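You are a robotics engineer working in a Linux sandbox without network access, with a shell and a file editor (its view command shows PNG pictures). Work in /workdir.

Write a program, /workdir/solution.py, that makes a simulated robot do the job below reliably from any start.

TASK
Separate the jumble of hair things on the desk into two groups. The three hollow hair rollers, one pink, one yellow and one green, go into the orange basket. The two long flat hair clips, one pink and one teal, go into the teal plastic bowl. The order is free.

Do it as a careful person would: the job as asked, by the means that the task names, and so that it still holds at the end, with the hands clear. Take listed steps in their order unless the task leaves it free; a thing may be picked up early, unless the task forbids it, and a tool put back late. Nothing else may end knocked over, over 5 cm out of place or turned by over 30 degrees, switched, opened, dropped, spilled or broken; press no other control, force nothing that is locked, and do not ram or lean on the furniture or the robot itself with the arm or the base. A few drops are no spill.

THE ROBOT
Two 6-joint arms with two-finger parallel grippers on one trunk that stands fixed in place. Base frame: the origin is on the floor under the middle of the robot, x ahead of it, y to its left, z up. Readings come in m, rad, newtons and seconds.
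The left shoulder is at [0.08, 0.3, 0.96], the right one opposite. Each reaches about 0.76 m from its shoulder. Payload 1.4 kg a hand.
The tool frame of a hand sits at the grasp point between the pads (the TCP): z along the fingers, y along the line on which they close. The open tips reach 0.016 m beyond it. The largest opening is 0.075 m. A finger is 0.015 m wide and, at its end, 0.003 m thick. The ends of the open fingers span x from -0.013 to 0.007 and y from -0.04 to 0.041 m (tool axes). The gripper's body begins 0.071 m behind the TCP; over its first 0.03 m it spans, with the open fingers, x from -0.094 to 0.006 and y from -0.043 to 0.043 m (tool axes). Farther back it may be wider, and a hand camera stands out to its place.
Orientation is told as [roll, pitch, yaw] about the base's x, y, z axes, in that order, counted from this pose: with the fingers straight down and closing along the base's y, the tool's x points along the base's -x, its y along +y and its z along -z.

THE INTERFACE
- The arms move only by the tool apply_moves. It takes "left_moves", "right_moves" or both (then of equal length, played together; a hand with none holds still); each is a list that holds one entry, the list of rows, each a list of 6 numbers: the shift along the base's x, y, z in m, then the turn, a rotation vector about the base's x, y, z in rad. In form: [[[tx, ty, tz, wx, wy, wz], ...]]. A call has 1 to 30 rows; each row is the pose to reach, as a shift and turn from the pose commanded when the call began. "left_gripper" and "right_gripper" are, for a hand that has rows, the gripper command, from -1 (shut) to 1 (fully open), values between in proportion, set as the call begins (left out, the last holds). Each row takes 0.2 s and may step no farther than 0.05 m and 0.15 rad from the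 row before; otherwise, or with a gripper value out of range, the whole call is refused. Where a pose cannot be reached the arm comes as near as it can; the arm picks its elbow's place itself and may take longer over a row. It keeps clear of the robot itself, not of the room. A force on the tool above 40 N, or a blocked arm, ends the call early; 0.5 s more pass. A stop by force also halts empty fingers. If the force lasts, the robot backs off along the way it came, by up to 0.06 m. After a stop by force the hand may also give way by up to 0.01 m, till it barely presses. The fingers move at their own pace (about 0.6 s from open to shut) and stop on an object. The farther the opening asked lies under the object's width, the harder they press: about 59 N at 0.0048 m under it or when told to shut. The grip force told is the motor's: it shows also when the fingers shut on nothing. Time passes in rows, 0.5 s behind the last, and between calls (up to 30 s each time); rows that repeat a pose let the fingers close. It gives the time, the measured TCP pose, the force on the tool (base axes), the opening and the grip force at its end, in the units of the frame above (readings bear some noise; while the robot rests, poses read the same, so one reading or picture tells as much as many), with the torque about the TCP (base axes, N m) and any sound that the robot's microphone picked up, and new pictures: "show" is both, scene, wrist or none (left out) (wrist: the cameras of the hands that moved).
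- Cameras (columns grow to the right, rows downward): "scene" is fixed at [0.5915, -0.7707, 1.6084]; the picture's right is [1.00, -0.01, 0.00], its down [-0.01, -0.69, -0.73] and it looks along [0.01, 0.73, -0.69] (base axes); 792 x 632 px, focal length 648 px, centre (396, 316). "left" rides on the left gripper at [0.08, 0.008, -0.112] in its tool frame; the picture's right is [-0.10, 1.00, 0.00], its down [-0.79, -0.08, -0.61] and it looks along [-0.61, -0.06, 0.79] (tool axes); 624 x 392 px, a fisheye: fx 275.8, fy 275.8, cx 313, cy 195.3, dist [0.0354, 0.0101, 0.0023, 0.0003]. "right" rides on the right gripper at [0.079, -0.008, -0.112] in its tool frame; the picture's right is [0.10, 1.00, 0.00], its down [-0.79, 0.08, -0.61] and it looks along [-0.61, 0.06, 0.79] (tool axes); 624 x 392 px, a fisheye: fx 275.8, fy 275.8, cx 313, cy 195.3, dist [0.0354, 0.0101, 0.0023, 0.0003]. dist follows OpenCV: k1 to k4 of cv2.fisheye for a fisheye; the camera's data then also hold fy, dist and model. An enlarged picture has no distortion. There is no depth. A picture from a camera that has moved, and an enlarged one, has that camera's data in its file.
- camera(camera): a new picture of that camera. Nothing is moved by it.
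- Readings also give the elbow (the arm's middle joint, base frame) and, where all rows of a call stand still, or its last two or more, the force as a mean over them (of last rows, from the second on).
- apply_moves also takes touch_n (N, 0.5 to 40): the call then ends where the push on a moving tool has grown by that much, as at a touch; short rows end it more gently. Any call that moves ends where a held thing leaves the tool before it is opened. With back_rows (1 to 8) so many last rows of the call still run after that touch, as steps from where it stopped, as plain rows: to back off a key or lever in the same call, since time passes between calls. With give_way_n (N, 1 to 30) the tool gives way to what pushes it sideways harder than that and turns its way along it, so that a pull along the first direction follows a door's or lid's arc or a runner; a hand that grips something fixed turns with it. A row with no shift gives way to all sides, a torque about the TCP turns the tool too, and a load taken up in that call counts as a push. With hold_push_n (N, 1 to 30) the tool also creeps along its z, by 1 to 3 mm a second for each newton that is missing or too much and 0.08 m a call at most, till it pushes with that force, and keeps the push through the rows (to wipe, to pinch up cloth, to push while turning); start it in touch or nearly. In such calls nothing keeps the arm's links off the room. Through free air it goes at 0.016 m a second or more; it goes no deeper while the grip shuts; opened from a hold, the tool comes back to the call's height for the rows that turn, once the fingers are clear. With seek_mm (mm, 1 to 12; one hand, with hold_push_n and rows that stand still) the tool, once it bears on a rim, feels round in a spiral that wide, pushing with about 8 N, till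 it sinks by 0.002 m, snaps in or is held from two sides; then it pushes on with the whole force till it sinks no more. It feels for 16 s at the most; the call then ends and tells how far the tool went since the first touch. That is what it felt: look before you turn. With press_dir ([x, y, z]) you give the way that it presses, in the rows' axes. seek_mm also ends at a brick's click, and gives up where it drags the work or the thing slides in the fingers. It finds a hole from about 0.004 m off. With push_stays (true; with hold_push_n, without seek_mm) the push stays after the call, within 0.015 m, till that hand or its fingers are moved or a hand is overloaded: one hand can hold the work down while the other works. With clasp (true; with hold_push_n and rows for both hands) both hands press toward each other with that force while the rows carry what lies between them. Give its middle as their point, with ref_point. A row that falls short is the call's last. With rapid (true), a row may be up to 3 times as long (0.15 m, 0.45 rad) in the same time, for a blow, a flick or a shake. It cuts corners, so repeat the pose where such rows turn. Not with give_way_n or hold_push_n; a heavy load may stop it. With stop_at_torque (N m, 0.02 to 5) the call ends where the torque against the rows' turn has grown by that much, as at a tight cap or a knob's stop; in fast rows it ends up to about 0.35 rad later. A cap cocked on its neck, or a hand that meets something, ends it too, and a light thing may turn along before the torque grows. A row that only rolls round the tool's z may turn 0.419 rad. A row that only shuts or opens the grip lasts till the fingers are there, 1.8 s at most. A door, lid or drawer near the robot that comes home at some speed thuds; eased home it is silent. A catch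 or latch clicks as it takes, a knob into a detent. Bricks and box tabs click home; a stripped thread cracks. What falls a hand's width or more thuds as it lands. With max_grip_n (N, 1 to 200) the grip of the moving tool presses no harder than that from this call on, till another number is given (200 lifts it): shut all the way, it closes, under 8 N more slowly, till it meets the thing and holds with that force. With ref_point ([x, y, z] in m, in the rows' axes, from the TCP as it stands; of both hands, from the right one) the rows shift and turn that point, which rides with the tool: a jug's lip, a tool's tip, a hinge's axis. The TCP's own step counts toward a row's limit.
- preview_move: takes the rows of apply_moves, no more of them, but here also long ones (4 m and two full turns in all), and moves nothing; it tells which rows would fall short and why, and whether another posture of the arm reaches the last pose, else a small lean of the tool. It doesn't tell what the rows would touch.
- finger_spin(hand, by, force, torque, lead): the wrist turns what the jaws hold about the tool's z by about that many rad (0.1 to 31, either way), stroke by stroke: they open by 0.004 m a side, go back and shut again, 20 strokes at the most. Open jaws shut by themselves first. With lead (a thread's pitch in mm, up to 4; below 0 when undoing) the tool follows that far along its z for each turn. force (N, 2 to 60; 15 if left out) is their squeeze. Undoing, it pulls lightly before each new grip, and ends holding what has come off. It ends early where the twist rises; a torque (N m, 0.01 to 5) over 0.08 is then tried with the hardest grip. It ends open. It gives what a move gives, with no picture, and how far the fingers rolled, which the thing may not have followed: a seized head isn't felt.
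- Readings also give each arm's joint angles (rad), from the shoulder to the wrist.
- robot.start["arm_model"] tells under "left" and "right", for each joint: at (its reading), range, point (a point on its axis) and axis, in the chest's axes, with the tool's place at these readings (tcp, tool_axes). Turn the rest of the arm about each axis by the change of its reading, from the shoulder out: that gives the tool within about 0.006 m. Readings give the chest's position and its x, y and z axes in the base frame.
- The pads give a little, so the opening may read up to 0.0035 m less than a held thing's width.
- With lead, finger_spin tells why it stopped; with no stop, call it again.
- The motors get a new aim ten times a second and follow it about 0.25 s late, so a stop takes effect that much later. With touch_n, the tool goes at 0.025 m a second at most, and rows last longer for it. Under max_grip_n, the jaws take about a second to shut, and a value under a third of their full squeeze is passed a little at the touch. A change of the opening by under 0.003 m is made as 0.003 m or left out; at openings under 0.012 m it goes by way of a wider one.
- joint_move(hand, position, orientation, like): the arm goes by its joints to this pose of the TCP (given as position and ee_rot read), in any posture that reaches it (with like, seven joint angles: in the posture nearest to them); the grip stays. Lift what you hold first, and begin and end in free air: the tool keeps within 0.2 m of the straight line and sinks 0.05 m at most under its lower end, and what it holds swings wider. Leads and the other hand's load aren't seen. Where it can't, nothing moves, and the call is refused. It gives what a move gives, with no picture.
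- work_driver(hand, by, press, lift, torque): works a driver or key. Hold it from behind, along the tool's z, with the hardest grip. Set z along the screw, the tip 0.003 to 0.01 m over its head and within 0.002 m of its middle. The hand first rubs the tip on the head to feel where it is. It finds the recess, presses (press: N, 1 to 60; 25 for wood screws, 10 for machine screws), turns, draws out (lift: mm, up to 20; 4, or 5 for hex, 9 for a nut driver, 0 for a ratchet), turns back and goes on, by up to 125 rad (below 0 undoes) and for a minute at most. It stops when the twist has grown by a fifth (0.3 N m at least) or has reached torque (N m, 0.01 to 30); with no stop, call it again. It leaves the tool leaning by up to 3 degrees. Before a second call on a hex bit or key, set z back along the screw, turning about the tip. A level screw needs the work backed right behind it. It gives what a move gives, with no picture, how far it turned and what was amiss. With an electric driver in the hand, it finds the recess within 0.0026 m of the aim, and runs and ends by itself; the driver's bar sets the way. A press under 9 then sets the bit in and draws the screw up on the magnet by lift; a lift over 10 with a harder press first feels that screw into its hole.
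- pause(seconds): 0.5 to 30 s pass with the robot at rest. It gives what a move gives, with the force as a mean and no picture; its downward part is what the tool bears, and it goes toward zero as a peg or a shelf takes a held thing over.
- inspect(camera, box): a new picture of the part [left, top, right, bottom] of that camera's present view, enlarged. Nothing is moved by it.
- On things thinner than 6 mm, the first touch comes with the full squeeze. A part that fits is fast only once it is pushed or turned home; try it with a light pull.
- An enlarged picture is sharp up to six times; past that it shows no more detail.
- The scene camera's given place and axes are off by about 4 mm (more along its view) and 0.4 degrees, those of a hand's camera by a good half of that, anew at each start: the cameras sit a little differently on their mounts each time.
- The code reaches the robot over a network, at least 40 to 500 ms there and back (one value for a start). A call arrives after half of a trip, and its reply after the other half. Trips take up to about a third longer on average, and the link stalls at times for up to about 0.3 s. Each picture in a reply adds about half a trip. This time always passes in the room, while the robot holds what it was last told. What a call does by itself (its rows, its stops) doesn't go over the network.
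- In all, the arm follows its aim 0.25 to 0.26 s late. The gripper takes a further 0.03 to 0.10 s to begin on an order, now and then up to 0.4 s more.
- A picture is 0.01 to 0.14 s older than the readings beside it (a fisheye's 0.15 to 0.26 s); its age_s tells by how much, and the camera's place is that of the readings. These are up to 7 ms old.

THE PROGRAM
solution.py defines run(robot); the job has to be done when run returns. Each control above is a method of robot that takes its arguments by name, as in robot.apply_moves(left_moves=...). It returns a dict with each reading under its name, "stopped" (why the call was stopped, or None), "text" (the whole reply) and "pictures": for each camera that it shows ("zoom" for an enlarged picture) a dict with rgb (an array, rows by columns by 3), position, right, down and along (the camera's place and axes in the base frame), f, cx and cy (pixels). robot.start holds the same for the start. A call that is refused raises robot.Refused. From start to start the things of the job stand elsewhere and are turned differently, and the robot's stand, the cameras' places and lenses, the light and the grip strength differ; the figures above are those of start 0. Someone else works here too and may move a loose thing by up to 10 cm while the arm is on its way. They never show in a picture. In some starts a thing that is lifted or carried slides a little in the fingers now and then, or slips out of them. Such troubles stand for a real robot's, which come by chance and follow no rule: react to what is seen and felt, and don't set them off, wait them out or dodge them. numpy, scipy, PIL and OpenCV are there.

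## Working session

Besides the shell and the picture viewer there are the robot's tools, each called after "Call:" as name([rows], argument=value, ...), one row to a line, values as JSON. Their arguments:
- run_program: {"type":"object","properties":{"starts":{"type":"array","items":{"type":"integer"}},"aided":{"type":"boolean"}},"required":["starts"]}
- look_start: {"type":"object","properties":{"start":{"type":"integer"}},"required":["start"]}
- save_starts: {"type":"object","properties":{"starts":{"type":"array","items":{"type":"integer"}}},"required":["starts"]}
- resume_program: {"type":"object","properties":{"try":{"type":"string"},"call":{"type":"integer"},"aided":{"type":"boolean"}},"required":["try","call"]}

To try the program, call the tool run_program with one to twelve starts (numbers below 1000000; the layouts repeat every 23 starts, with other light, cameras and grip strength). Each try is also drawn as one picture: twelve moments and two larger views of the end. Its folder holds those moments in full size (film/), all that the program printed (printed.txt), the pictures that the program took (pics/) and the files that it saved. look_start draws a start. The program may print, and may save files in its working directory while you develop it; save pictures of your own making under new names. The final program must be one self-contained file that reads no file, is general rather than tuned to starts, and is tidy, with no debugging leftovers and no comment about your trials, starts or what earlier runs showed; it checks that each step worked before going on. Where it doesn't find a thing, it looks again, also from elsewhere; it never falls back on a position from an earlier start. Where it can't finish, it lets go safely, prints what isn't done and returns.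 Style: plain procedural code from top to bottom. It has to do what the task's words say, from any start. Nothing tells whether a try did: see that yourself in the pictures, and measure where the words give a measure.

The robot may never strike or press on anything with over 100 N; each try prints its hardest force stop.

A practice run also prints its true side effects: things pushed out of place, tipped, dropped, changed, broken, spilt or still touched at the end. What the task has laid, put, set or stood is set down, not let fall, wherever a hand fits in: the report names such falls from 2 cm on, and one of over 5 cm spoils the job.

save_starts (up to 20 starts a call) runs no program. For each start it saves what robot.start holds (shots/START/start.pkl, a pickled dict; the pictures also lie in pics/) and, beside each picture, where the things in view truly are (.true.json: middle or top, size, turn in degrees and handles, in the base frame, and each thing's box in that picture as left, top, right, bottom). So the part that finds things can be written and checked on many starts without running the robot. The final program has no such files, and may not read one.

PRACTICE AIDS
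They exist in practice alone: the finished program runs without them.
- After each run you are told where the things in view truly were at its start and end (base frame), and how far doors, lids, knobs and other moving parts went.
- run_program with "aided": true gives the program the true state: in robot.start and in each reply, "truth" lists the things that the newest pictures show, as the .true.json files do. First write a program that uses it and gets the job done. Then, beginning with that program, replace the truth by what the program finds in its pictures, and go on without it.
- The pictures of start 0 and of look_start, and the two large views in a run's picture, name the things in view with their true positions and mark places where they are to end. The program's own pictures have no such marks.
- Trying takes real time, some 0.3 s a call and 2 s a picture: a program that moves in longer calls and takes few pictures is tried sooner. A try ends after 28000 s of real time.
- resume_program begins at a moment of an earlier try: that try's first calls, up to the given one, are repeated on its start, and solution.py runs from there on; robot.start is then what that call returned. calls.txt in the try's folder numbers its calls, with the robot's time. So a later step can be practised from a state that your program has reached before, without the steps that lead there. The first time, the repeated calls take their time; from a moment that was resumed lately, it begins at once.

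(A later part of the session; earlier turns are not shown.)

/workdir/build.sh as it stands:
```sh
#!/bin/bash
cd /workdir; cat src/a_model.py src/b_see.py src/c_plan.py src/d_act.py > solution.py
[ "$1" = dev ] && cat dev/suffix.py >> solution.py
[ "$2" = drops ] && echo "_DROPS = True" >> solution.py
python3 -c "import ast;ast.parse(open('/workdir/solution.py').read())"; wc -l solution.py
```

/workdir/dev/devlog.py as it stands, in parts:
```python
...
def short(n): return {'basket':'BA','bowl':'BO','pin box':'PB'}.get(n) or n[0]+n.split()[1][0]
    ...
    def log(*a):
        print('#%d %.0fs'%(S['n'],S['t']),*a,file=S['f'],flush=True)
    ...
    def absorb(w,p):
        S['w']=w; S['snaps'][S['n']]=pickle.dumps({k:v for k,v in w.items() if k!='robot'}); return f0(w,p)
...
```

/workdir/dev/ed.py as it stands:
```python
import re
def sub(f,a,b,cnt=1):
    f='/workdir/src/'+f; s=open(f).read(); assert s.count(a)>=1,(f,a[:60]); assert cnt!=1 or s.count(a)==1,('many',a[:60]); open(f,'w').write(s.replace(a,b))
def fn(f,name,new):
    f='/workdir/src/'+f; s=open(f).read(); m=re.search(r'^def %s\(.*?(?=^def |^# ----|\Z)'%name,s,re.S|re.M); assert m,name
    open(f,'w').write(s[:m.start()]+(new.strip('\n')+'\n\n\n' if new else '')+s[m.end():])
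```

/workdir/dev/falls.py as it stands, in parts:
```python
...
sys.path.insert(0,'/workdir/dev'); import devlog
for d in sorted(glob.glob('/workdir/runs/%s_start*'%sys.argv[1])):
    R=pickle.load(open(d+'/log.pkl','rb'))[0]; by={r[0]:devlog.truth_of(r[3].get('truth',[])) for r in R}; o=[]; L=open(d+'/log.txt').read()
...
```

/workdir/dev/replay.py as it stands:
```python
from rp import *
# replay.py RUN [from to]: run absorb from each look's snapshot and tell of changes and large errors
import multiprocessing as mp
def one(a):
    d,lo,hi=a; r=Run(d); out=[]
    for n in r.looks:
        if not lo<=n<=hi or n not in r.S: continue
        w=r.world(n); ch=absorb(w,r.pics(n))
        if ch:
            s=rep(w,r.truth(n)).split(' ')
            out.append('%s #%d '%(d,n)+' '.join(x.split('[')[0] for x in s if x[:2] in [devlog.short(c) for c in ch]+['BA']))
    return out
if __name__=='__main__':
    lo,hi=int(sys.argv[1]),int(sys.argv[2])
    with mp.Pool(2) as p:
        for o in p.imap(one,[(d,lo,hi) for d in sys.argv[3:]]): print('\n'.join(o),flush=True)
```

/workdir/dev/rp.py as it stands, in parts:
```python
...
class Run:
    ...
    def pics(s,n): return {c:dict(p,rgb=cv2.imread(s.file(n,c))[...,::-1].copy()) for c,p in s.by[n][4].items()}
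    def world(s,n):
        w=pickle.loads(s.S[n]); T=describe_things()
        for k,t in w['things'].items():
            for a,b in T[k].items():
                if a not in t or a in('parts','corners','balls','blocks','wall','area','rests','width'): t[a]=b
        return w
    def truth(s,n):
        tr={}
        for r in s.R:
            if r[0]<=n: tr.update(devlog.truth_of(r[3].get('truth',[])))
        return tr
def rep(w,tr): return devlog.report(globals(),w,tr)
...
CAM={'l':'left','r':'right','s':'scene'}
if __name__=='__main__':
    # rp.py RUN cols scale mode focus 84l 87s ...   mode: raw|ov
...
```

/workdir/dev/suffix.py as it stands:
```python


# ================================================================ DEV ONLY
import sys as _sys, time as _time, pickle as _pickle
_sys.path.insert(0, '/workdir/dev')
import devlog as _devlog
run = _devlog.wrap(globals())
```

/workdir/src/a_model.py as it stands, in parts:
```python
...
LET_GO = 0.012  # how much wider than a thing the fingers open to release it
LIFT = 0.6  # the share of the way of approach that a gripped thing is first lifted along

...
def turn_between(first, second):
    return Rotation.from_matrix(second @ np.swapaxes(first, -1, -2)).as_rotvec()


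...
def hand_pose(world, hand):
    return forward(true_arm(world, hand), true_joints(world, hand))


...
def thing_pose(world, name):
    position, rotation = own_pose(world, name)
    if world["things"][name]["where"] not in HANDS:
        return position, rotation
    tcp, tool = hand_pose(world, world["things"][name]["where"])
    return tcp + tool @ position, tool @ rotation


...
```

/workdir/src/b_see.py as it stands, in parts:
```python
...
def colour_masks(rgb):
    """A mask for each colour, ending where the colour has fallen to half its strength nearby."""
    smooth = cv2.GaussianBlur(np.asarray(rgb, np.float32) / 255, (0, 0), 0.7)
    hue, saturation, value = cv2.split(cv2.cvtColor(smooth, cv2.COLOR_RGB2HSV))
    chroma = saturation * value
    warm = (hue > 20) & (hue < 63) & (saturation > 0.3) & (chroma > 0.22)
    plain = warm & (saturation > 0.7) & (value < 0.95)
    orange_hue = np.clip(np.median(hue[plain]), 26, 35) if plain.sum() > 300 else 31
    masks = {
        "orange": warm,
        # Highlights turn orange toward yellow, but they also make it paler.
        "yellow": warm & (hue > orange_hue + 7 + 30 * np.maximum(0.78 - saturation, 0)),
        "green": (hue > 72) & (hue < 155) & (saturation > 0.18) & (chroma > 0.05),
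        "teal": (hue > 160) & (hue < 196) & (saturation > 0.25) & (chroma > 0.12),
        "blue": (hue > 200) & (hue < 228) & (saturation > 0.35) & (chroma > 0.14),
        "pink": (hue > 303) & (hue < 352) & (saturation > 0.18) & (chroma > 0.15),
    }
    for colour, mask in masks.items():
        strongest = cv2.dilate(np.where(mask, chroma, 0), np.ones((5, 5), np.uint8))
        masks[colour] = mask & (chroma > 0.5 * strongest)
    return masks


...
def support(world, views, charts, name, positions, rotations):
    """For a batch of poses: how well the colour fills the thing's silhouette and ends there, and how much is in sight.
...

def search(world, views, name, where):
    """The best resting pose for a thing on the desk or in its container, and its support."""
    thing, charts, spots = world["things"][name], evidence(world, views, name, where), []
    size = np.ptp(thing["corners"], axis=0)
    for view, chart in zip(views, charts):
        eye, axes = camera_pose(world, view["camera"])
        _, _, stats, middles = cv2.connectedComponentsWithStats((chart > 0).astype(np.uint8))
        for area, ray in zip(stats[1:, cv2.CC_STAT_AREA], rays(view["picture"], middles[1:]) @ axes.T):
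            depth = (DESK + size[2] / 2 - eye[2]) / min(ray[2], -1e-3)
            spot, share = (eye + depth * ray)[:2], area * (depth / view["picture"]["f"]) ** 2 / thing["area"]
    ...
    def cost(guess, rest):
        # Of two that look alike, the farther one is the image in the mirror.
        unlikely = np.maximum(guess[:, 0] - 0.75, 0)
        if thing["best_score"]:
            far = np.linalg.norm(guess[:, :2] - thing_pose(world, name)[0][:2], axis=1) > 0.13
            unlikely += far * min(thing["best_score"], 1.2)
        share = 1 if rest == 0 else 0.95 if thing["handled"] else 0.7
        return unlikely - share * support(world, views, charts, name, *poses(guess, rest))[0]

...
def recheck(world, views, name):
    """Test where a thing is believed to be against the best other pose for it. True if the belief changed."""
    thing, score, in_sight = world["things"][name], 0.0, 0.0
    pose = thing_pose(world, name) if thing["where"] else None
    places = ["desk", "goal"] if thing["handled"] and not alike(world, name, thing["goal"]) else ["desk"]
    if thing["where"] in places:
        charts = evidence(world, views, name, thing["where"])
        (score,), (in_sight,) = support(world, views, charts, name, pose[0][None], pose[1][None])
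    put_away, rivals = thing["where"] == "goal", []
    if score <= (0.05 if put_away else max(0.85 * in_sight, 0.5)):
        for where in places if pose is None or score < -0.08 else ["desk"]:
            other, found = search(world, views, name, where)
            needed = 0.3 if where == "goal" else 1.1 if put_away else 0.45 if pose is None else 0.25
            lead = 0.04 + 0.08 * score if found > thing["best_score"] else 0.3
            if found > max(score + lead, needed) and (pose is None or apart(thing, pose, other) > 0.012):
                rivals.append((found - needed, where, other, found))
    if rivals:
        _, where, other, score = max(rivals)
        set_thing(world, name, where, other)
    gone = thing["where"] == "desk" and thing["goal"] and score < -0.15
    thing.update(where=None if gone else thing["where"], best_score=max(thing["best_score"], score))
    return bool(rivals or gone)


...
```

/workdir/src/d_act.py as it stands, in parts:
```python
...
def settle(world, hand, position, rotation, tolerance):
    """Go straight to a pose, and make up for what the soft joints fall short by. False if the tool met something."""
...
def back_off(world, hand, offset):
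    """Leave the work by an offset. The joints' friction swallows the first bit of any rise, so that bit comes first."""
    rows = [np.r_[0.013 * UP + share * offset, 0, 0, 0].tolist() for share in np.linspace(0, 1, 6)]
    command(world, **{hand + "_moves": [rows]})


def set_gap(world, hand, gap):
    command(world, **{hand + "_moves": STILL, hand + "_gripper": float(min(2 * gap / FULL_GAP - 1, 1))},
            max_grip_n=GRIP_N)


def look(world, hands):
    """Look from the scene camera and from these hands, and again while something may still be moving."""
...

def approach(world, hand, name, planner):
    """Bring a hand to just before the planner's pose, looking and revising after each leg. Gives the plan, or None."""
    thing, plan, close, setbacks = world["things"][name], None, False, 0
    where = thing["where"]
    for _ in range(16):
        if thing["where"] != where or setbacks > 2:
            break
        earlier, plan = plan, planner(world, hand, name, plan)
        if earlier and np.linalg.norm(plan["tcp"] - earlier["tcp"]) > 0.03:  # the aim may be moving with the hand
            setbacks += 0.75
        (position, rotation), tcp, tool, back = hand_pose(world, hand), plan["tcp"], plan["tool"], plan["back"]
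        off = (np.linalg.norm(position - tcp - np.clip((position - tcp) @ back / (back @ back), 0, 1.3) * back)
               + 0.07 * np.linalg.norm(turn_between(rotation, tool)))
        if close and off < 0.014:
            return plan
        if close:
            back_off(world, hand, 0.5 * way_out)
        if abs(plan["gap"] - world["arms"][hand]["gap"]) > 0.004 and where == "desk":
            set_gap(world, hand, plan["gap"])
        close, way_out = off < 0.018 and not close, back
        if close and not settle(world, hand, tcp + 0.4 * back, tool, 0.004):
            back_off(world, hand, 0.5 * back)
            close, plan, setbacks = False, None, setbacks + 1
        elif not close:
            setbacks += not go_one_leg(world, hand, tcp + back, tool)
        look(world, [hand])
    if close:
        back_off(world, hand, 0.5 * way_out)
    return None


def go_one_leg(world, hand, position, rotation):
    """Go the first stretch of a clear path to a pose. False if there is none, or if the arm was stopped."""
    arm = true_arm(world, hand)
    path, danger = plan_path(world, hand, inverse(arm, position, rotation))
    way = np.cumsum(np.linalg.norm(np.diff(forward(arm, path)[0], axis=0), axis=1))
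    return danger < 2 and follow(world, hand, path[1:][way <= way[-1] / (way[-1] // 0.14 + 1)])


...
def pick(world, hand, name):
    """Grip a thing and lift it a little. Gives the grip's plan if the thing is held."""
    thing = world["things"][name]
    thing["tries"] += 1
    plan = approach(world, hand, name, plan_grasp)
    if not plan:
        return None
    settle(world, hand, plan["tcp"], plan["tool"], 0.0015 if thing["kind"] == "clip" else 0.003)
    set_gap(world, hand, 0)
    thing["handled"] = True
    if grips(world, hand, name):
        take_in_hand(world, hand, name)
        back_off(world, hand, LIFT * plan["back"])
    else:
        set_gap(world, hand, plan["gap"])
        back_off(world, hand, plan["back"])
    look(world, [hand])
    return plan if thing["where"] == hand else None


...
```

View /workdir/dev/m1.png

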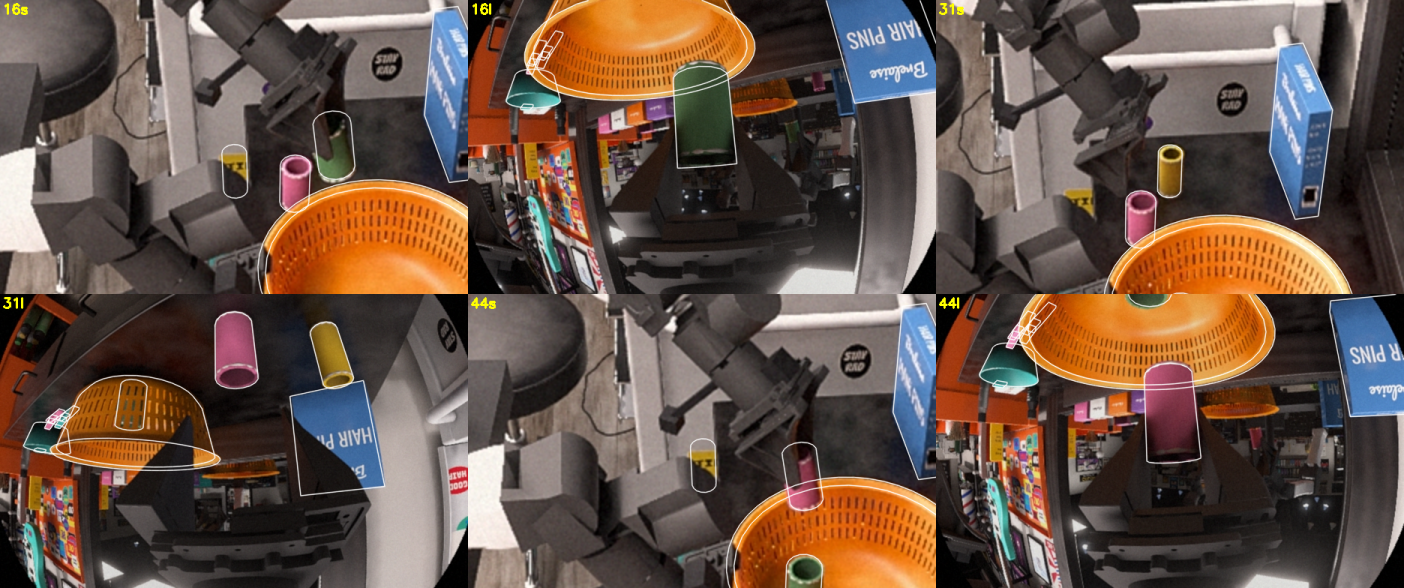

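```bash
cd /workdir && python3 - <<'E'
import glob,re
g=[];r=[]
for f in sorted(glob.glob('runs/0*/log.txt')):
    if int(f[5:8])<8: continue
    last=None
    for l in open(f):
        m=re.search(r' (grasp \w+|release) (\w+ \w+) ([\d.]+)',l)
        if m: last=(float(m[3]),f[5:-8],m[2],m[1][:5])
        if re.search(r'settle \w+ \w+ tol(1.5|3.0)',l) and last: (g if last[3]=='grasp' else r).append(last)
print(sorted(g)[::-1][:10]); print(sorted(r)[::-1][:10])
E
cp -r src /tmp/src_012
python3 - <<'E'
import sys; sys.path.insert(0,'/workdir/dev')
from ed import *
sub('b_see.py','''        # Highlights turn orange toward yellow, but they also make it paler.
        "yellow": warm & (hue > orange_hue + 7 + 30 * np.maximum(0.78 - saturation, 0)),
''','''        # Highlights turn orange toward yellow, but they also make it paler.
        "yellow": (warm | shaded_yellow) & (hue > orange_hue + 7 + 30 * np.maximum(0.78 - saturation, 0)),
''')
sub('b_see.py','''    masks = {
        "orange": warm,''','''    shaded_yellow = (hue > orange_hue + 10) & (hue < 63) & (saturation > 0.6) & (chroma > 0.08)
    masks = {
        "orange": warm,''')
sub('b_see.py','''def search(world, views, name, where):
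    """The best resting pose for a thing on the desk or in its container, and its support."""''','''def search(world, views, name, where, reach):
    """The best resting pose for a thing on the desk or in its container, and its support.

    A thing that was seen before is unlikely to have gone farther than the reach.
    """''')
sub('b_see.py','''        if thing["best_score"]:
            far = np.linalg.norm(guess[:, :2] - thing_pose(world, name)[0][:2], axis=1) > 0.13
            unlikely += far * min(thing["best_score"], 1.2)
''','''        if thing["pose"]:
            excess = np.maximum(np.linalg.norm(guess[:, :2] - thing_pose(world, name)[0][:2], axis=1) - reach, 0)
            unlikely += np.minimum(60 * excess, min(thing["best_score"], 1.2)) + 3 * excess * thing["handled"]
''')
sub('b_see.py','''    put_away, rivals = thing["where"] == "goal", []
''','''    put_away, rivals = thing["where"] == "goal", []
    reach = 0.03 if thing["where"] == "desk" and score > 0.5 * in_sight - 0.1 else 0.12
''')
sub('b_see.py','search(world, views, name, where)\n','search(world, views, name, where, reach)\n')
E
grep -n "search(" src/*.py dev/*.py | cut -c1-150
```

```text
[(16.52, '012_start97', 'yellow roller', 'grasp'), (3.02, '011_start53', 'pink roller', 'grasp'), (2.6, '011_start67', 'pink clip', 'grasp'), (1.37, '012_start73', 'pink clip', 'grasp'), (1.07, '009_start14', 'green roller', 'grasp'), (1.04, '011_start67', 'pink clip', 'grasp'), (1.03, '012_start67', 'pink clip', 'grasp'), (0.95, '011_start46', 'teal clip', 'grasp'), (0.93, '011_start46', 'pink clip', 'grasp'), (0.92, '012_start67', 'teal clip', 'grasp')]
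[(2.34, '011_start46', 'yellow roller', 'relea'), (2.0, '011_start46', 'teal clip', 'relea'), (1.9, '012_start83', 'green roller', 'relea'), (1.82, '011_start61', 'yellow roller', 'relea'), (1.8, '012_start44', 'teal clip', 'relea'), (1.7, '011_start46', 'pink clip', 'relea'), (1.66, '010_start23', 'yellow roller', 'relea'), (1.66, '009_start14', 'green roller', 'relea'), (1.65, '009_start8', 'teal clip', 'relea'), (1.62, '012_start52', 'yellow roller', 'relea')]
src/b_see.py:267:def search(world, views, name, where, reach):
src/b_see.py:335:            other, found = search(world, views, name, where, reach)
dev/ed.py:5:    f='/workdir/src/'+f; s=open(f).read(); m=re.search(r'^def %s\(.*?(?=^def |^# ----|\Z)'%name,s,re.S|re.M); assert m,name
```

```bash
cd /workdir && python3 - <<'E'
import sys; sys.path.insert(0,'/workdir/dev')
from ed import *
fn('d_act.py','approach','''
def approach(world, hand, name, planner):
    """Bring a hand to just before the planner's pose, looking and revising after each leg. Gives the plan, or None."""
    thing, plan, close, setbacks = world["things"][name], None, False, 0
    where = thing["where"]
    for _ in range(16):
        if thing["where"] != where or setbacks > 2:
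            break
        earlier, plan = plan, planner(world, hand, name, plan)
        if plan["cost"] > HOPELESS:
            break
        if earlier and np.linalg.norm(plan["tcp"] - earlier["tcp"]) > 0.03:  # the aim may be moving with the hand
            setbacks += 0.75
        (position, rotation), tcp, tool, back = hand_pose(world, hand), plan["tcp"], plan["tool"], plan["back"]
        off = (np.linalg.norm(position - tcp - np.clip((position - tcp) @ back / (back @ back), 0, 1.3) * back)
               + 0.07 * np.linalg.norm(turn_between(rotation, tool)))
        if close and off < 0.014:
            return plan
        if close:
            back_off(world, hand, 0.5 * way_out)
        if abs(plan["gap"] - world["arms"][hand]["gap"]) > 0.004 and where == "desk":
            set_gap(world, hand, plan["gap"])
        close, way_out = off < 0.018 and not close, back
        if close and not settle(world, hand, tcp + 0.4 * back, tool, 0.004):
            back_off(world, hand, 0.5 * back)
            close, plan, setbacks = False, None, setbacks + 1.25
            thing["tries"] += 1
        elif not close:
            setbacks += not go_one_leg(world, hand, tcp + back, tool)
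        look(world, [hand])
    if close:
        back_off(world, hand, 0.5 * way_out)
    return None
''')
sub('a_model.py','''LIFT = 0.6 ''','''HOPELESS = 8  # a plan that costs more runs into something or is out of reach
LIFT = 0.6 ''')
fn('d_act.py','grips','''
def grips(world, hand, name, share=0.4):
    """Whether the fingers stand as far apart as that thing, or at least this share of its width, would keep them."""
    width = world["things"][name]["width"]
    return share * width < world["arms"][hand]["gap"] < width + 0.009
''')
sub('d_act.py','''    if grips(world, hand, name):
        take_in_hand''','''    if grips(world, hand, name, 0.82 if thing["kind"] == "roller" else 0.4):
        take_in_hand''')
E
grep -h -B8 "PICK .*True" runs/0{08,09,10,11,12}*/log.txt | grep "gap.* 0.0 ->\|PICK" | awk '/gap/{g=$7} /PICK/{a[$5" "$6]=a[$5" "$6]" "g} END{for(k in a) print k":"a[k]}' | while IFS=: read k v; do echo "$k: $(echo $v | tr ' ' '\n' | sort -n | sed -n '1,4p;$p' | tr '\n' ' ')"; done
cd dev; time python3 replay.py 3 400 012:97 012:79 2>&1 | cut -c1-150
```

```text
yellow roller: 26.4 26.6 26.9 27.0 29.5 
teal clip: 10.9 11.1 11.1 11.1 14.3 
pink roller: 32.6 32.9 32.9 33.0 35.5 
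green roller: 29.1 36.3 36.3 36.4 39.4 
pink clip: 11.2 11.2 11.2 11.2 17.4 
012:97 #47 BA:-1,5,-1 pr@G:0,5,-3/t90(90)
012:97 #51 BA:-1,5,-1 yr:-2,6,0
012:97 #76 BA:-2,5,0 yr:8,8,-1
012:97 #160 BA:0,6,-1 pc:-14,34,-5/187/t0(162) tc:1,10,0/-1
012:97 #163 BA:0,6,-1 pc:2,9,-5/2/t0(162)
012:79 #69 BA:9,-6,-1 yr:3,-6,1/t90(90)
012:79 #81 BA:8,-7,-1 yr:7,-8,1/t90(90)
012:79 #93 BA:9,-8,-1 yr:6,-9,1/t90(90)
012:79 #105 BA:9,-7,-1 yr:5,-8,1/t90(90)
012:79 #117 BA:9,-7,0 yr:7,-9,1/t90(90)
012:79 #129 BA:9,-7,0 yr:6,-10,1/t90(90)
012:79 #148 BA:10,-7,0 pc@G:8,-4,-1/186/t8(35)
real	2m37.554s
user	4m30.601s
sys	0m0.933s
```

```bash
cd /workdir/dev && cat > replay2.py <<'E'
from rp import *
import re, multiprocessing as mp
def one(d):
    r=Run(d); out=[]
    ns=[int(m[1]) for l in open(r.d+'/log.txt') for m in [re.match(r'#(\d+) .*CHANGED',l)] if m and int(m[1])>3]
    old={int(m[1]):m[2] for l in open(r.d+'/log.txt') for m in [re.match(r'#(\d+) .*CHANGED (.*)',l)] if m}
    for n in ns:
        if old[n]=="['pin box']": continue
        w=r.world(n); ch=absorb(w,r.pics(n)); s=rep(w,r.truth(n)).split(' '); names=set(ch)|set(eval(old[n]))
        out.append('%s #%d %s '%(d,n,'same' if ch==eval(old[n]) else 'DIFF '+str([devlog.short(c) for c in ch]))+' '.join(x.split('[')[0] for x in s if x[:2] in [devlog.short(c) for c in names]+['BA']))
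    return out
if __name__=='__main__':
    ds=[os.path.basename(d).replace('_start',':') for a in sys.argv[1:] for d in sorted(glob.glob('/workdir/runs/%s_start*'%a))]
    with mp.Pool(2) as p:
        for o in p.imap(one,ds):
            if o: print('\n'.join(o),flush=True)
E
time python3 replay2.py 008 009 010 011 2>&1 | cut -c1-150
```

```text
008:4 #101 same BA:1,2,-1 tc:2,5,0/-1
009:10 #84 same BA:12,1,-1 BO:8,3,0/-0
009:12 #136 DIFF [] BA:-2,4,-2 pc@G:-1,12,-2/-5/t11(14)
009:13 #50 DIFF [] BA:3,-5,-1 BO:-1,0,0/0
009:13 #95 same BA:4,-11,-1 BO:0,-3,0/-7
009:7 #95 same BA:4,4,-2 tc:4,11,0/-3
010:15 #99 same BA:8,-4,-1 tc:5,3,0/-3
010:16 #105 DIFF [] BA:5,6,-2 tc:-5,4,1/-13
010:17 #20 DIFF [] BA:2,2,-1 tc:1,4,0/-1
010:17 #31 same BA:2,0,-1 tc:3,-15,0/185
010:17 #94 same BA:0,-1,-1 BO:-2,4,0/-10
010:18 #18 DIFF [] BA:4,5,-1 pr:5,5,1
010:18 #23 DIFF [] BA:4,6,-1 pr:145,-459,-13/t90(0)
010:18 #34 DIFF [] BA:4,6,-1 pr:6,7,1
010:18 #39 DIFF [] BA:4,5,-1 pr:144,-459,-13/t90(0)
010:18 #42 DIFF [] BA:4,6,-1 pr:4,6,-1
010:18 #53 DIFF [] BA:4,6,-1 pr:144,-460,-13/t90(0)
010:19 #94 DIFF [] BA:0,0,-1 tc:-1,-4,2/-2
010:19 #97 same BA:-1,1,-1 tc:0,-2,0/-0
010:20 #104 same BA:8,-2,-1 tc:11,3,0/164/t90(0)
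010:20 #105 same BA:8,-2,-1 tc:8,2,0/179
010:20 #109 same BA:8,-2,-1 tc:8,1,0/-2
010:20 #140 same BA:8,-2,-1 pr@G:7,0,-4
010:21 #18 DIFF [] BA:-14,-3,0 tc:-15,-1,0/-1
010:21 #29 same BA:-15,-3,0 tc:-16,-1,0/-0
010:21 #46 DIFF [] BA:-15,-2,0 tc:-17,-1,0/-0
010:21 #51 same BA:-15,-3,0 tc:-14,-2,0/-1
010:21 #60 DIFF [] BA:-16,-3,0 tc:-15,-2,0/-1
010:21 #63 same BA:-15,-4,0 tc:-16,-2,0/-0
010:21 #106 DIFF [] BA:-17,-3,-1 tc:-22,2,1/-2
010:21 #109 same BA:-18,-3,-1 tc:-19,2,0/-2
010:23 #139 same BA:-1,-3,-1 pc@G:4,7,-5/-12/t2(13)
010:23 #160 same BA:-1,-4,-1 tc:-1,-1,0/-1
010:23 #220 same BA:-1,-4,-1 tc:-1,-1,0/-1
010:23 #279 same BA:-1,-4,-1 tc:-2,-1,0/-0
010:23 #319 same BA:-1,-5,-1 pc@G:-3,38,13/186/t31(12)
010:26 #89 same BA:-2,2,-1 BO:-10,6,0/61
010:26 #145 same BA:-2,1,-1 pc@G:-7,8,1/-4/t10(17)
010:38 #101 DIFF [] BA:-5,8,-2 tc:-3,17,1/1
010:38 #103 same BA:-5,8,-2 tc:-4,17,1/-2
011:41 #47 same BA:-12,-13,0 yr:-20,-7,1/t90(90)
011:41 #114 same BA:-11,-12,0 pr@G:-8,-9,-3/t90(90)
011:41 #118 same BA:-11,-12,0 BO:-11,-8,0/-1
011:41 #154 same BA:-11,-11,0 tc:-9,-10,0/-0
011:46 #56 same BA:2,7,-1 gr@G:3,21,-19/t90(14)
011:46 #70 same BA:3,7,-1 yr:-2,11,1/t90(90)
011:46 #95 same BA:2,8,-1 gr@G:23,9,-8/t0(14)
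011:46 #107 same BA:3,8,-1 gr@G:3,13,-8/t0(14)
011:46 #140 same BA:2,8,-1 tc:-2,13,-2/1/t90(90)
011:50 #19 same BA:3,0,0 pr:-2,5,0/t90(90)
011:50 #148 same BA:2,1,0 pc@G:-5,17,-15/11/t90(15)
011:53 #43 same BA:3,-7,-1 pr:3,-10,0/t0(180)
011:57 #20 same BA:5,4,-1 gr@G:6,3,-2/t90(90)
011:57 #86 same BA:8,8,-1 tc:4,8,0/0
011:61 #71 same BA:4,-10,-1 yr:1,-15,0/t90(90)
011:61 #115 same BA:1,-11,-1 pc:0,-8,-2/-1/t90(90)
011:67 #44 same BA:0,6,-1 pr:-2,-4,0/t90(90)
011:67 #114 same BA:0,7,-1 tc:-2,8,0/-1
011:67 #118 same BA:0,8,-1 pc:-2,10,-2/1/t90(90)
011:67 #159 same BA:0,8,-1 BO:-11,28,1/200/t1(2)
011:67 #162 same BA:0,8,-1 BO:-37,3,-1/12/t1(37)
011:67 #165 same BA:0,8,-1 BO:-30,-1,0/9/t0(38)
011:67 #168 same BA:0,7,-1 BO:-30,-3,0/12/t0(40)
011:71 #20 same BA:5,-3,-2 gr@G:6,-5,-4
011:71 #90 same BA:7,-4,-2 pc:8,11,-2/-2/t90(90)
011:71 #104 same BA:7,-3,-2 tc:10,6,0/-8
real	1m6.666s
user	2m7.536s
sys	0m0.447s
```

```bash
cd /workdir && ./build.sh dev; awk 'length>120{print FILENAME": "FNR}' src/*.py; rm -rf runs/00[1-7]_*
```

```text
1149 solution.py
```

Call:
run_program(starts=[101,102,103,104,105,106,107,108,109,110,111,112], aided=true)

```text
start 101: the program ran to its end; ended at 376 s after 135 calls; force stops 0; side effects: none; picture: runs/013_start101/film.png
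truly, at the start (base frame, m): hair roller middle [0.576, 0.161, 0.874], turned -139.0 degrees; roller basket middle [0.59, -0.085, 0.897], turned -94.0 degrees; hair roller middle [0.538, 0.292, 0.874], turned -151.0 degrees; hair roller middle [0.648, 0.106, 0.874], turned -19.0 degrees; sectioning clip middle [0.498, -0.299, 0.847], turned -92.0 degrees; tint bowl middle [0.507, -0.449, 0.872], turned -179.0 degrees; sectioning clip middle [0.514, -0.262, 0.847], turned -92.0 degrees; sectioning clip jaw middle [0.497, -0.306, 0.854], turned to -0.0 degrees (shut 0.0, open 24.0); sectioning clip jaw middle [0.514, -0.269, 0.854], turned to -0.0 degrees (shut 0.0, open 24.0); second station desk right drawer middle [0.546, -0.42, 0.735], slid to 0.0 (shut 0.0, open 0.25); hair ties box middle [0.56, -0.584, 0.863], turned -94.0 degrees; sample box middle [0.725, -0.305, 0.893], turned -94.0 degrees; samples box middle [0.723, -0.337, 0.914], turned -94.0 degrees; samples box middle [0.727, -0.271, 0.914], turned -94.0 degrees; balayage board middle [0.565, 0.58, 1.057], turned -32.0 degrees; samples box middle [0.718, -0.403, 0.914], turned -94.0 degrees
truly, at the end (base frame, m): hair roller middle [0.555, -0.066, 0.878], turned -154.0 degrees; roller basket middle [0.59, -0.085, 0.897], turned -94.0 degrees; hair roller middle [0.606, -0.036, 0.878], turned 154.0 degrees; hair roller middle [0.535, -0.118, 0.878], turned 11.0 degrees; sectioning clip middle [0.523, -0.455, 0.862], turned -141.0 degrees; tint bowl middle [0.506, -0.45, 0.872], turned -179.0 degrees; sectioning clip middle [0.525, -0.434, 0.868], turned 4.0 degrees; sectioning clip jaw middle [0.53, -0.434, 0.877], turned to -0.0 degrees (shut 0.0, open 24.0); sectioning clip jaw middle [0.519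, -0.458, 0.87], turned to -0.0 degrees (shut 0.0, open 24.0); balayage board middle [0.565, 0.58, 1.057], turned -32.0 degrees; samples box middle [0.727, -0.271, 0.914], turned -94.0 degrees; samples box middle [0.723, -0.337, 0.914], turned -94.0 degrees; hair pins box middle [0.736, 0.206, 0.928], turned -86.0 degrees; samples box middle [0.732, -0.205, 0.914], turned -94.0 degrees; sample box middle [0.725, -0.305, 0.893], turned -94.0 degrees; samples box middle [0.718, -0.403, 0.914], turned -94.0 degrees
truly, parts that move: sectioning clip jaw turns from 0 (shut) to 24 (open) degrees: -0 at the start, -0 to -0 on the way, -0 at the end; sectioning clip jaw turns from 0 (shut) to 24 (open) degrees: -0 at the start, -0 to -0 on the way, -0 at the end; second station desk right drawer slides from 0 (shut) to 250 (open) mm: 0 at the start, 0 to 0 on the way, 0 at the end; second station desk left drawer slides from 0 (shut) to 250 (open) mm: 0 at the start, 0 to 0 on the way, 0 at the end; sectioning clip jaw turns from 0 (shut) to 24 (open) degrees: -0 at the start, -0 to -0 on the way, -0 at the end; sectioning clip jaw turns from 0 (shut) to 24 (open) degrees: -0 at the start, -0 to -0 on the way, -0 at the end; sectioning clip jaw turns from 0 (shut) to 24 (open) degrees: -0 at the start, -0 to -0 on the way, -0 at the end; sectioning clip jaw turns from 0 (shut) to 24 (open) degrees: -0 at the start, -0 to -0 on the way, -0 at the end

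start 102: the program ran to its end; ended at 331 s after 139 calls; force stops 0; side effects: none; picture: runs/013_start102/film.png
truly, at the start (base frame, m): hair roller middle [0.503, 0.274, 0.874], turned 177.0 degrees; roller basket middle [0.607, -0.042, 0.897], turned -94.0 degrees; hair roller middle [0.561, 0.331, 0.874], turned 142.0 degrees; hair roller middle [0.648, 0.201, 0.874], turned 54.0 degrees; sectioning clip middle [0.516, -0.257, 0.847], turned -91.0 degrees; tint bowl middle [0.54, -0.394, 0.872], turned -94.0 degrees; sectioning clip middle [0.532, -0.22, 0.847], turned -92.0 degrees; sectioning clip jaw middle [0.516, -0.264, 0.854], turned to -0.0 degrees (shut 0.0, open 24.0); sectioning clip jaw middle [0.532, -0.227, 0.854], turned to -0.0 degrees (shut 0.0, open 24.0); second station desk right drawer middle [0.565, -0.377, 0.735], slid to 0.0 (shut 0.0, open 0.25); hair ties box middle [0.581, -0.541, 0.863], turned -94.0 degrees; hair oil bottle middle [0.516, -0.617, 0.908], turned -94.0 degrees; samples box middle [0.741, -0.293, 0.914], turned -94.0 degrees; samples box middle [0.737, -0.359, 0.914], turned -94.0 degrees; sample box middle [0.743, -0.261, 0.893], turned -94.0 degrees; balayage board middle [0.577, 0.623, 1.057], turned -32.0 degrees
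truly, at the end (base frame, m): hair roller middle [0.563, -0.017, 0.878], turned 152.0 degrees; roller basket middle [0.607, -0.042, 0.897], turned -94.0 degrees; hair roller middle [0.564, -0.082, 0.878], turned 138.0 degrees; hair roller middle [0.612, 0.021, 0.878], turned 18.0 degrees; sectioning clip middle [0.542, -0.377, 0.863], turned -150.0 degrees; tint bowl middle [0.539, -0.395, 0.872], turned -93.0 degrees; sectioning clip middle [0.577, -0.396, 0.891], turned 172.0 degrees; samples box middle [0.75, -0.161, 0.914], turned -94.0 degrees; samples box middle [0.746, -0.227, 0.914], turned -94.0 degrees; sectioning clip jaw middle [0.534, -0.38, 0.867], turned to -0.0 degrees (shut 0.0, open 24.0); sectioning clip jaw middle [0.568, -0.393, 0.892], turned to -0.0 degrees (shut 0.0, open 24.0); hair pins box middle [0.75, 0.25, 0.928], turned -86.0 degrees; samples box middle [0.741, -0.293, 0.914], turned -94.0 degrees; sample box middle [0.743, -0.261, 0.893], turned -94.0 degrees; second station desk left drawer middle [0.592, 0.046, 0.735], slid to 0.0 (shut 0.0, open 0.25); samples box middle [0.737, -0.359, 0.914], turned -94.0 degrees
truly, parts that move: sectioning clip jaw turns from 0 (shut) to 24 (open) degrees: -0 at the start, -0 to -0 on the way, -0 at the end; sectioning clip jaw turns from 0 (shut) to 24 (open) degrees: -0 at the start, -0 to -0 on the way, -0 at the end; second station desk right drawer slides from 0 (shut) to 250 (open) mm: 0 at the start, 0 to 0 on the way, 0 at the end; second station desk left drawer slides from 0 (shut) to 250 (open) mm: 0 at the start, 0 to 0 on the way, 0 at the end; sectioning clip jaw turns from 0 (shut) to 24 (open) degrees: -0 at the start, -0 to -0 on the way, -0 at the end; sectioning clip jaw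 turns from 0 (shut) to 24 (open) degrees: -0 at the start, -0 to -0 on the way, -0 at the end; sectioning clip jaw turns from 0 (shut) to 24 (open) degrees: -0 at the start, -0 to -0 on the way, -0 at the end; sectioning clip jaw turns from 0 (shut) to 24 (open) degrees: -0 at the start, -0 to -0 on the way, -0 at the end
Not done, as far as can be seen: the teal clip is not in the bowl.

start 103: the program ran to its end; ended at 350 s after 128 calls; force stops 0; side effects: none; picture: runs/013_start103/film.png
truly, at the start (base frame, m): hair roller middle [0.553, 0.134, 0.874], turned -100.0 degrees; roller basket middle [0.584, -0.063, 0.897], turned -94.0 degrees; hair roller middle [0.498, 0.241, 0.874], turned -78.0 degrees; hair roller middle [0.668, 0.304, 0.874], turned -17.0 degrees; sectioning clip middle [0.492, -0.278, 0.847], turned -92.0 degrees; tint bowl middle [0.515, -0.415, 0.872], turned -94.0 degrees; sectioning clip middle [0.509, -0.241, 0.847], turned -92.0 degrees; sectioning clip jaw middle [0.492, -0.284, 0.854], turned to -0.0 degrees (shut 0.0, open 24.0); sectioning clip jaw middle [0.508, -0.247, 0.854], turned to -0.0 degrees (shut 0.0, open 24.0); second station desk right drawer middle [0.541, -0.398, 0.735], slid to 0.0 (shut 0.0, open 0.25); hair ties box middle [0.555, -0.562, 0.863], turned -94.0 degrees; samples box middle [0.717, -0.315, 0.914], turned -94.0 degrees; sample box middle [0.72, -0.283, 0.893], turned -94.0 degrees; samples box middle [0.713, -0.381, 0.914], turned -94.0 degrees; samples box middle [0.722, -0.249, 0.914], turned -94.0 degrees; hair pins box middle [0.73, 0.227, 0.928], turned -86.0 degrees
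truly, at the end (base frame, m): hair roller middle [0.591, -0.01, 0.878], turned -101.0 degrees; roller basket middle [0.584, -0.063, 0.897], turned -94.0 degrees; hair roller middle [0.534, -0.024, 0.878], turned -105.0 degrees; hair roller middle [0.53, -0.095, 0.878], turned -18.0 degrees; sectioning clip middle [0.517, -0.402, 0.863], turned 163.0 degrees; tint bowl middle [0.514, -0.417, 0.872], turned -95.0 degrees; sectioning clip middle [0.515, -0.414, 0.867], turned -16.0 degrees; sectioning clip jaw middle [0.51, -0.4, 0.867], turned to -0.0 degrees (shut 0.0, open 24.0); sectioning clip jaw middle [0.519, -0.416, 0.875], turned to -0.0 degrees (shut 0.0, open 24.0); samples box middle [0.717, -0.315, 0.914], turned -94.0 degrees; samples box middle [0.722, -0.249, 0.914], turned -94.0 degrees; hair pins box middle [0.73, 0.227, 0.928], turned -86.0 degrees; balayage board middle [0.559, 0.602, 1.057], turned -32.0 degrees; samples box middle [0.713, -0.381, 0.914], turned -94.0 degrees; samples box middle [0.726, -0.183, 0.914], turned -94.0 degrees; sample box middle [0.72, -0.283, 0.893], turned -94.0 degrees
truly, parts that move: sectioning clip jaw turns from 0 (shut) to 24 (open) degrees: -0 at the start, -0 to -0 on the way, -0 at the end; sectioning clip jaw turns from 0 (shut) to 24 (open) degrees: -0 at the start, -0 to -0 on the way, -0 at the end; second station desk right drawer slides from 0 (shut) to 250 (open) mm: 0 at the start, 0 to 0 on the way, 0 at the end; second station desk left drawer slides from 0 (shut) to 250 (open) mm: 0 at the start, 0 to 0 on the way, 0 at the end; sectioning clip jaw turns from 0 (shut) to 24 (open) degrees: -0 at the start, -0 to -0 on the way, -0 at the end; sectioning clip jaw turns from 0 (shut) to 24 (open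) degrees: -0 at the start, -0 to -0 on the way, -0 at the end; sectioning clip jaw turns from 0 (shut) to 24 (open) degrees: -0 at the start, -0 to -0 on the way, -0 at the end; sectioning clip jaw turns from 0 (shut) to 24 (open) degrees: -0 at the start, -0 to -0 on the way, -0 at the end

start 104: the program ran to its end; ended at 369 s after 130 calls; force stops 0; side effects: none; picture: runs/013_start104/film.png
truly, at the start (base frame, m): hair roller middle [0.575, 0.153, 0.874], turned -61.0 degrees; roller basket middle [0.6, -0.021, 0.897], turned -90.0 degrees; hair roller middle [0.561, 0.296, 0.874], turned 126.0 degrees; hair roller middle [0.658, 0.213, 0.874], turned 133.0 degrees; sectioning clip middle [0.523, -0.241, 0.847], turned -88.0 degrees; tint bowl middle [0.554, -0.377, 0.872], turned -90.0 degrees; sectioning clip middle [0.537, -0.203, 0.847], turned -88.0 degrees; sectioning clip jaw middle [0.523, -0.248, 0.854], turned to -0.0 degrees (shut 0.0, open 24.0); sectioning clip jaw middle [0.537, -0.21, 0.854], turned to -0.0 degrees (shut 0.0, open 24.0); second station desk right drawer middle [0.579, -0.358, 0.735], slid to 0.0 (shut 0.0, open 0.25); hair ties box middle [0.604, -0.521, 0.863], turned -90.0 degrees; hair pins box middle [0.726, 0.279, 0.928], turned -82.0 degrees; hair oil bottle middle [0.544, -0.601, 0.908], turned -90.0 degrees; second station desk left drawer middle [0.58, 0.066, 0.735], slid to 0.0 (shut 0.0, open 0.25); samples box middle [0.749, -0.329, 0.914], turned -90.0 degrees; samples box middle [0.75, -0.263, 0.914], turned -90.0 degrees
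truly, at the end (base frame, m): hair roller middle [0.599, 0.036, 0.878], turned -56.0 degrees; roller basket middle [0.6, -0.021, 0.897], turned -90.0 degrees; hair roller middle [0.549, 0.005, 0.878], turned 102.0 degrees; hair roller middle [0.549, -0.064, 0.878], turned 114.0 degrees; sectioning clip middle [0.556, -0.364, 0.863], turned 176.0 degrees; tint bowl middle [0.554, -0.377, 0.872], turned -90.0 degrees; sectioning clip middle [0.559, -0.351, 0.866], turned -5.0 degrees; sectioning clip jaw middle [0.563, -0.352, 0.874], turned to -0.0 degrees (shut 0.0, open 24.0); sectioning clip jaw middle [0.548, -0.364, 0.867], turned to -0.0 degrees (shut 0.0, open 24.0); hair pins box middle [0.726, 0.279, 0.928], turned -82.0 degrees; samples box middle [0.75, -0.263, 0.914], turned -90.0 degrees; samples box middle [0.749, -0.329, 0.914], turned -90.0 degrees; samples box middle [0.75, -0.197, 0.914], turned -90.0 degrees; sample box middle [0.75, -0.231, 0.893], turned -90.0 degrees; balayage board middle [0.531, 0.641, 1.057], turned -28.0 degrees; hair ties box middle [0.604, -0.521, 0.863], turned -90.0 degrees
truly, parts that move: sectioning clip jaw turns from 0 (shut) to 24 (open) degrees: -0 at the start, -0 to -0 on the way, -0 at the end; sectioning clip jaw turns from 0 (shut) to 24 (open) degrees: -0 at the start, -0 to -0 on the way, -0 at the end; second station desk right drawer slides from 0 (shut) to 250 (open) mm: 0 at the start, 0 to 0 on the way, 0 at the end; second station desk left drawer slides from 0 (shut) to 250 (open) mm: 0 at the start, 0 to 0 on the way, 0 at the end; sectioning clip jaw turns from 0 (shut) to 24 (open) degrees: 0 at the start, 0 to 0.2 on the way, 0.2 at the end; sectioning clip jaw turns from 0 (shut) to 24 (open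) degrees: -0 at the start, -0 to -0 on the way, -0 at the end; sectioning clip jaw turns from 0 (shut) to 24 (open) degrees: -0 at the start, -0 to -0 on the way, -0 at the end; sectioning clip jaw turns from 0 (shut) to 24 (open) degrees: -0 at the start, -0 to -0 on the way, -0 at the end

start 105: the program ran to its end; ended at 289 s after 126 calls; force stops 0; side effects: none; picture: runs/013_start105/film.png
truly, at the start (base frame, m): hair roller middle [0.509, 0.309, 0.874], turned 132.0 degrees; roller basket middle [0.598, 0.003, 0.897], turned -95.0 degrees; hair roller middle [0.584, 0.201, 0.874], turned 171.0 degrees; hair roller middle [0.674, 0.186, 0.874], turned -130.0 degrees; sectioning clip middle [0.501, -0.209, 0.847], turned -93.0 degrees; tint bowl middle [0.599, -0.306, 0.872], turned -98.0 degrees; sectioning clip middle [0.518, -0.172, 0.847], turned -93.0 degrees; sectioning clip jaw middle [0.5, -0.215, 0.854], turned to -0.0 degrees (shut 0.0, open 24.0); sectioning clip jaw middle [0.518, -0.179, 0.854], turned to -0.0 degrees (shut 0.0, open 24.0); second station desk right drawer middle [0.546, -0.33, 0.735], slid to 0.0 (shut 0.0, open 0.25); hair ties box middle [0.556, -0.495, 0.863], turned -95.0 degrees; hair oil bottle middle [0.489, -0.569, 0.908], turned -95.0 degrees; samples box middle [0.718, -0.317, 0.914], turned -95.0 degrees; samples box middle [0.725, -0.252, 0.914], turned -95.0 degrees; sample box middle [0.728, -0.22, 0.893], turned -95.0 degrees; samples box middle [0.731, -0.186, 0.914], turned -95.0 degrees
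truly, at the end (base frame, m): hair roller middle [0.544, 0.027, 0.878], turned 106.0 degrees; roller basket middle [0.598, 0.003, 0.897], turned -95.0 degrees; hair roller middle [0.601, 0.064, 0.878], turned 176.0 degrees; hair roller middle [0.542, -0.038, 0.878], turned -112.0 degrees; sectioning clip middle [0.601, -0.288, 0.863], turned 107.0 degrees; tint bowl middle [0.599, -0.306, 0.872], turned -98.0 degrees; sectioning clip middle [0.588, -0.291, 0.868], turned 110.0 degrees; sectioning clip jaw middle [0.589, -0.286, 0.875], turned to -0.0 degrees (shut 0.0, open 24.0); sectioning clip jaw middle [0.6, -0.283, 0.87], turned to -0.0 degrees (shut 0.0, open 24.0); samples box middle [0.718, -0.317, 0.914], turned -95.0 degrees; samples box middle [0.725, -0.252, 0.914], turned -95.0 degrees; hair ties box middle [0.556, -0.495, 0.863], turned -95.0 degrees; samples box middle [0.731, -0.186, 0.914], turned -95.0 degrees; hair pins box middle [0.751, 0.29, 0.928], turned -87.0 degrees; sample box middle [0.728, -0.22, 0.893], turned -95.0 degrees; hair oil bottle middle [0.489, -0.569, 0.908], turned -95.0 degrees
truly, parts that move: sectioning clip jaw turns from 0 (shut) to 24 (open) degrees: -0 at the start, -0 to -0 on the way, -0 at the end; sectioning clip jaw turns from 0 (shut) to 24 (open) degrees: -0 at the start, -0 to -0 on the way, -0 at the end; second station desk right drawer slides from 0 (shut) to 250 (open) mm: 0 at the start, 0 to 0 on the way, 0 at the end; second station desk left drawer slides from 0 (shut) to 250 (open) mm: 0 at the start, 0 to 0 on the way, 0 at the end; sectioning clip jaw turns from 0 (shut) to 24 (open) degrees: -0 at the start, -0 to -0 on the way, -0 at the end; sectioning clip jaw turns from 0 (shut) to 24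 (open) degrees: -0 at the start, -0 to -0 on the way, -0 at the end; sectioning clip jaw turns from 0 (shut) to 24 (open) degrees: -0 at the start, -0 to -0 on the way, -0 at the end; sectioning clip jaw turns from 0 (shut) to 24 (open) degrees: -0 at the start, -0 to -0 on the way, -0 at the end

start 106: the program ran to its end; ended at 346 s after 141 calls; force stops 0; side effects: none; picture: runs/013_start106/film.png
truly, at the start (base frame, m): hair roller middle [0.556, 0.123, 0.874], turned -178.0 degrees; roller basket middle [0.634, -0.058, 0.897], turned -96.0 degrees; hair roller middle [0.67, 0.12, 0.874], turned 135.0 degrees; hair roller middle [0.573, 0.328, 0.874], turned -166.0 degrees; sectioning clip middle [0.533, -0.268, 0.847], turned -94.0 degrees; tint bowl middle [0.52, -0.423, 0.872], turned -5.0 degrees; sectioning clip middle [0.551, -0.232, 0.847], turned -94.0 degrees; sectioning clip jaw middle [0.532, -0.275, 0.854], turned to -0.0 degrees (shut 0.0, open 24.0); sectioning clip jaw middle [0.55, -0.239, 0.854], turned to -0.0 degrees (shut 0.0, open 24.0); second station desk right drawer middle [0.576, -0.39, 0.735], slid to 0.0 (shut 0.0, open 0.25); hair ties box middle [0.583, -0.555, 0.863], turned -96.0 degrees; hair oil bottle middle [0.515, -0.628, 0.908], turned -96.0 degrees; samples box middle [0.756, -0.315, 0.914], turned -96.0 degrees; samples box middle [0.749, -0.38, 0.914], turned -96.0 degrees; sample box middle [0.76, -0.283, 0.893], turned -96.0 degrees; samples box middle [0.764, -0.249, 0.914], turned -96.0 degrees
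truly, at the end (base frame, m): hair roller middle [0.684, -0.05, 0.865], turned 38.0 degrees; roller basket middle [0.634, -0.028, 0.897], turned -96.0 degrees; hair roller middle [0.574, -0.064, 0.883], turned -165.0 degrees; hair roller middle [0.599, 0.003, 0.878], turned 158.0 degrees; sectioning clip middle [0.504, -0.419, 0.863], turned 68.0 degrees; tint bowl middle [0.519, -0.422, 0.872], turned -5.0 degrees; sectioning clip middle [0.491, -0.433, 0.871], turned -60.0 degrees; sectioning clip jaw middle [0.505, -0.413, 0.87], turned to -0.0 degrees (shut 0.0, open 24.0); sectioning clip jaw middle [0.495, -0.436, 0.878], turned to -0.0 degrees (shut 0.0, open 24.0); samples box middle [0.756, -0.315, 0.914], turned -96.0 degrees; samples box middle [0.764, -0.249, 0.914], turned -96.0 degrees; samples box middle [0.749, -0.38, 0.914], turned -96.0 degrees; sample box middle [0.76, -0.283, 0.893], turned -96.0 degrees; balayage board middle [0.637, 0.608, 1.057], turned -34.0 degrees; samples box middle [0.771, -0.184, 0.914], turned -96.0 degrees; hair pins box middle [0.792, 0.227, 0.928], turned -88.0 degrees
truly, parts that move: sectioning clip jaw turns from 0 (shut) to 24 (open) degrees: -0 at the start, -0 to -0 on the way, -0 at the end; sectioning clip jaw turns from 0 (shut) to 24 (open) degrees: -0 at the start, -0 to -0 on the way, -0 at the end; second station desk right drawer slides from 0 (shut) to 250 (open) mm: 0 at the start, 0 to 0 on the way, 0 at the end; second station desk left drawer slides from 0 (shut) to 250 (open) mm: 0 at the start, 0 to 0 on the way, 0 at the end; white cart top right drawer slides from 0 (shut) to 304 (open) mm: 0 at the start, 0 to 0 on the way, 0 at the end; sectioning clip jaw turns from 0 (shut) to 24 (open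) degrees: -0 at the start, -0 to -0 on the way, -0 at the end; sectioning clip jaw turns from 0 (shut) to 24 (open) degrees: -0 at the start, -0 to -0 on the way, -0 at the end; sectioning clip jaw turns from 0 (shut) to 24 (open) degrees: -0 at the start, -0 to -0 on the way, -0 at the end

start 107: the program ran to its end; ended at 322 s after 125 calls; force stops 0; side effects: none; picture: runs/013_start107/film.png
truly, at the start (base frame, m): hair roller middle [0.652, 0.159, 0.874], turned -156.0 degrees; roller basket middle [0.655, -0.022, 0.897], turned -95.0 degrees; hair roller middle [0.635, 0.332, 0.874], turned 33.0 degrees; hair roller middle [0.742, 0.321, 0.874], turned -4.0 degrees; sectioning clip middle [0.561, -0.235, 0.847], turned -92.0 degrees; tint bowl middle [0.582, -0.373, 0.872], turned -95.0 degrees; sectioning clip middle [0.578, -0.199, 0.847], turned -92.0 degrees; sectioning clip jaw middle [0.56, -0.242, 0.854], turned to -0.0 degrees (shut 0.0, open 24.0); sectioning clip jaw middle [0.577, -0.205, 0.854], turned to -0.0 degrees (shut 0.0, open 24.0); second station desk right drawer middle [0.608, -0.356, 0.735], slid to 0.0 (shut 0.0, open 0.25); hair ties box middle [0.621, -0.521, 0.863], turned -95.0 degrees; hair oil bottle middle [0.554, -0.596, 0.908], turned -95.0 degrees; second station desk left drawer middle [0.641, 0.066, 0.735], slid to 0.0 (shut 0.0, open 0.25); samples box middle [0.78, -0.341, 0.914], turned -95.0 degrees; samples box middle [0.785, -0.275, 0.914], turned -95.0 degrees; sample box middle [0.788, -0.243, 0.893], turned -95.0 degrees
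truly, at the end (base frame, m): hair roller middle [0.671, 0.042, 0.878], turned -157.0 degrees; roller basket middle [0.655, -0.022, 0.897], turned -95.0 degrees; hair roller middle [0.61, -0.001, 0.878], turned -3.0 degrees; hair roller middle [0.597, -0.062, 0.878], turned -7.0 degrees; sectioning clip middle [0.587, -0.358, 0.863], turned 168.0 degrees; tint bowl middle [0.584, -0.374, 0.872], turned -95.0 degrees; sectioning clip middle [0.587, -0.371, 0.869], turned -7.0 degrees; sectioning clip jaw middle [0.579, -0.356, 0.867], turned to -0.0 degrees (shut 0.0, open 24.0); sectioning clip jaw middle [0.591, -0.372, 0.877], turned to -0.0 degrees (shut 0.0, open 24.0); hair ties box middle [0.621, -0.521, 0.863], turned -95.0 degrees; samples box middle [0.785, -0.275, 0.914], turned -95.0 degrees; samples box middle [0.78, -0.341, 0.914], turned -95.0 degrees; hair oil bottle middle [0.554, -0.596, 0.908], turned -95.0 degrees; samples box middle [0.791, -0.209, 0.914], turned -95.0 degrees; second station desk right drawer middle [0.608, -0.356, 0.735], slid to 0.0 (shut 0.0, open 0.25); hair pins box middle [0.803, 0.267, 0.928], turned -87.0 degrees
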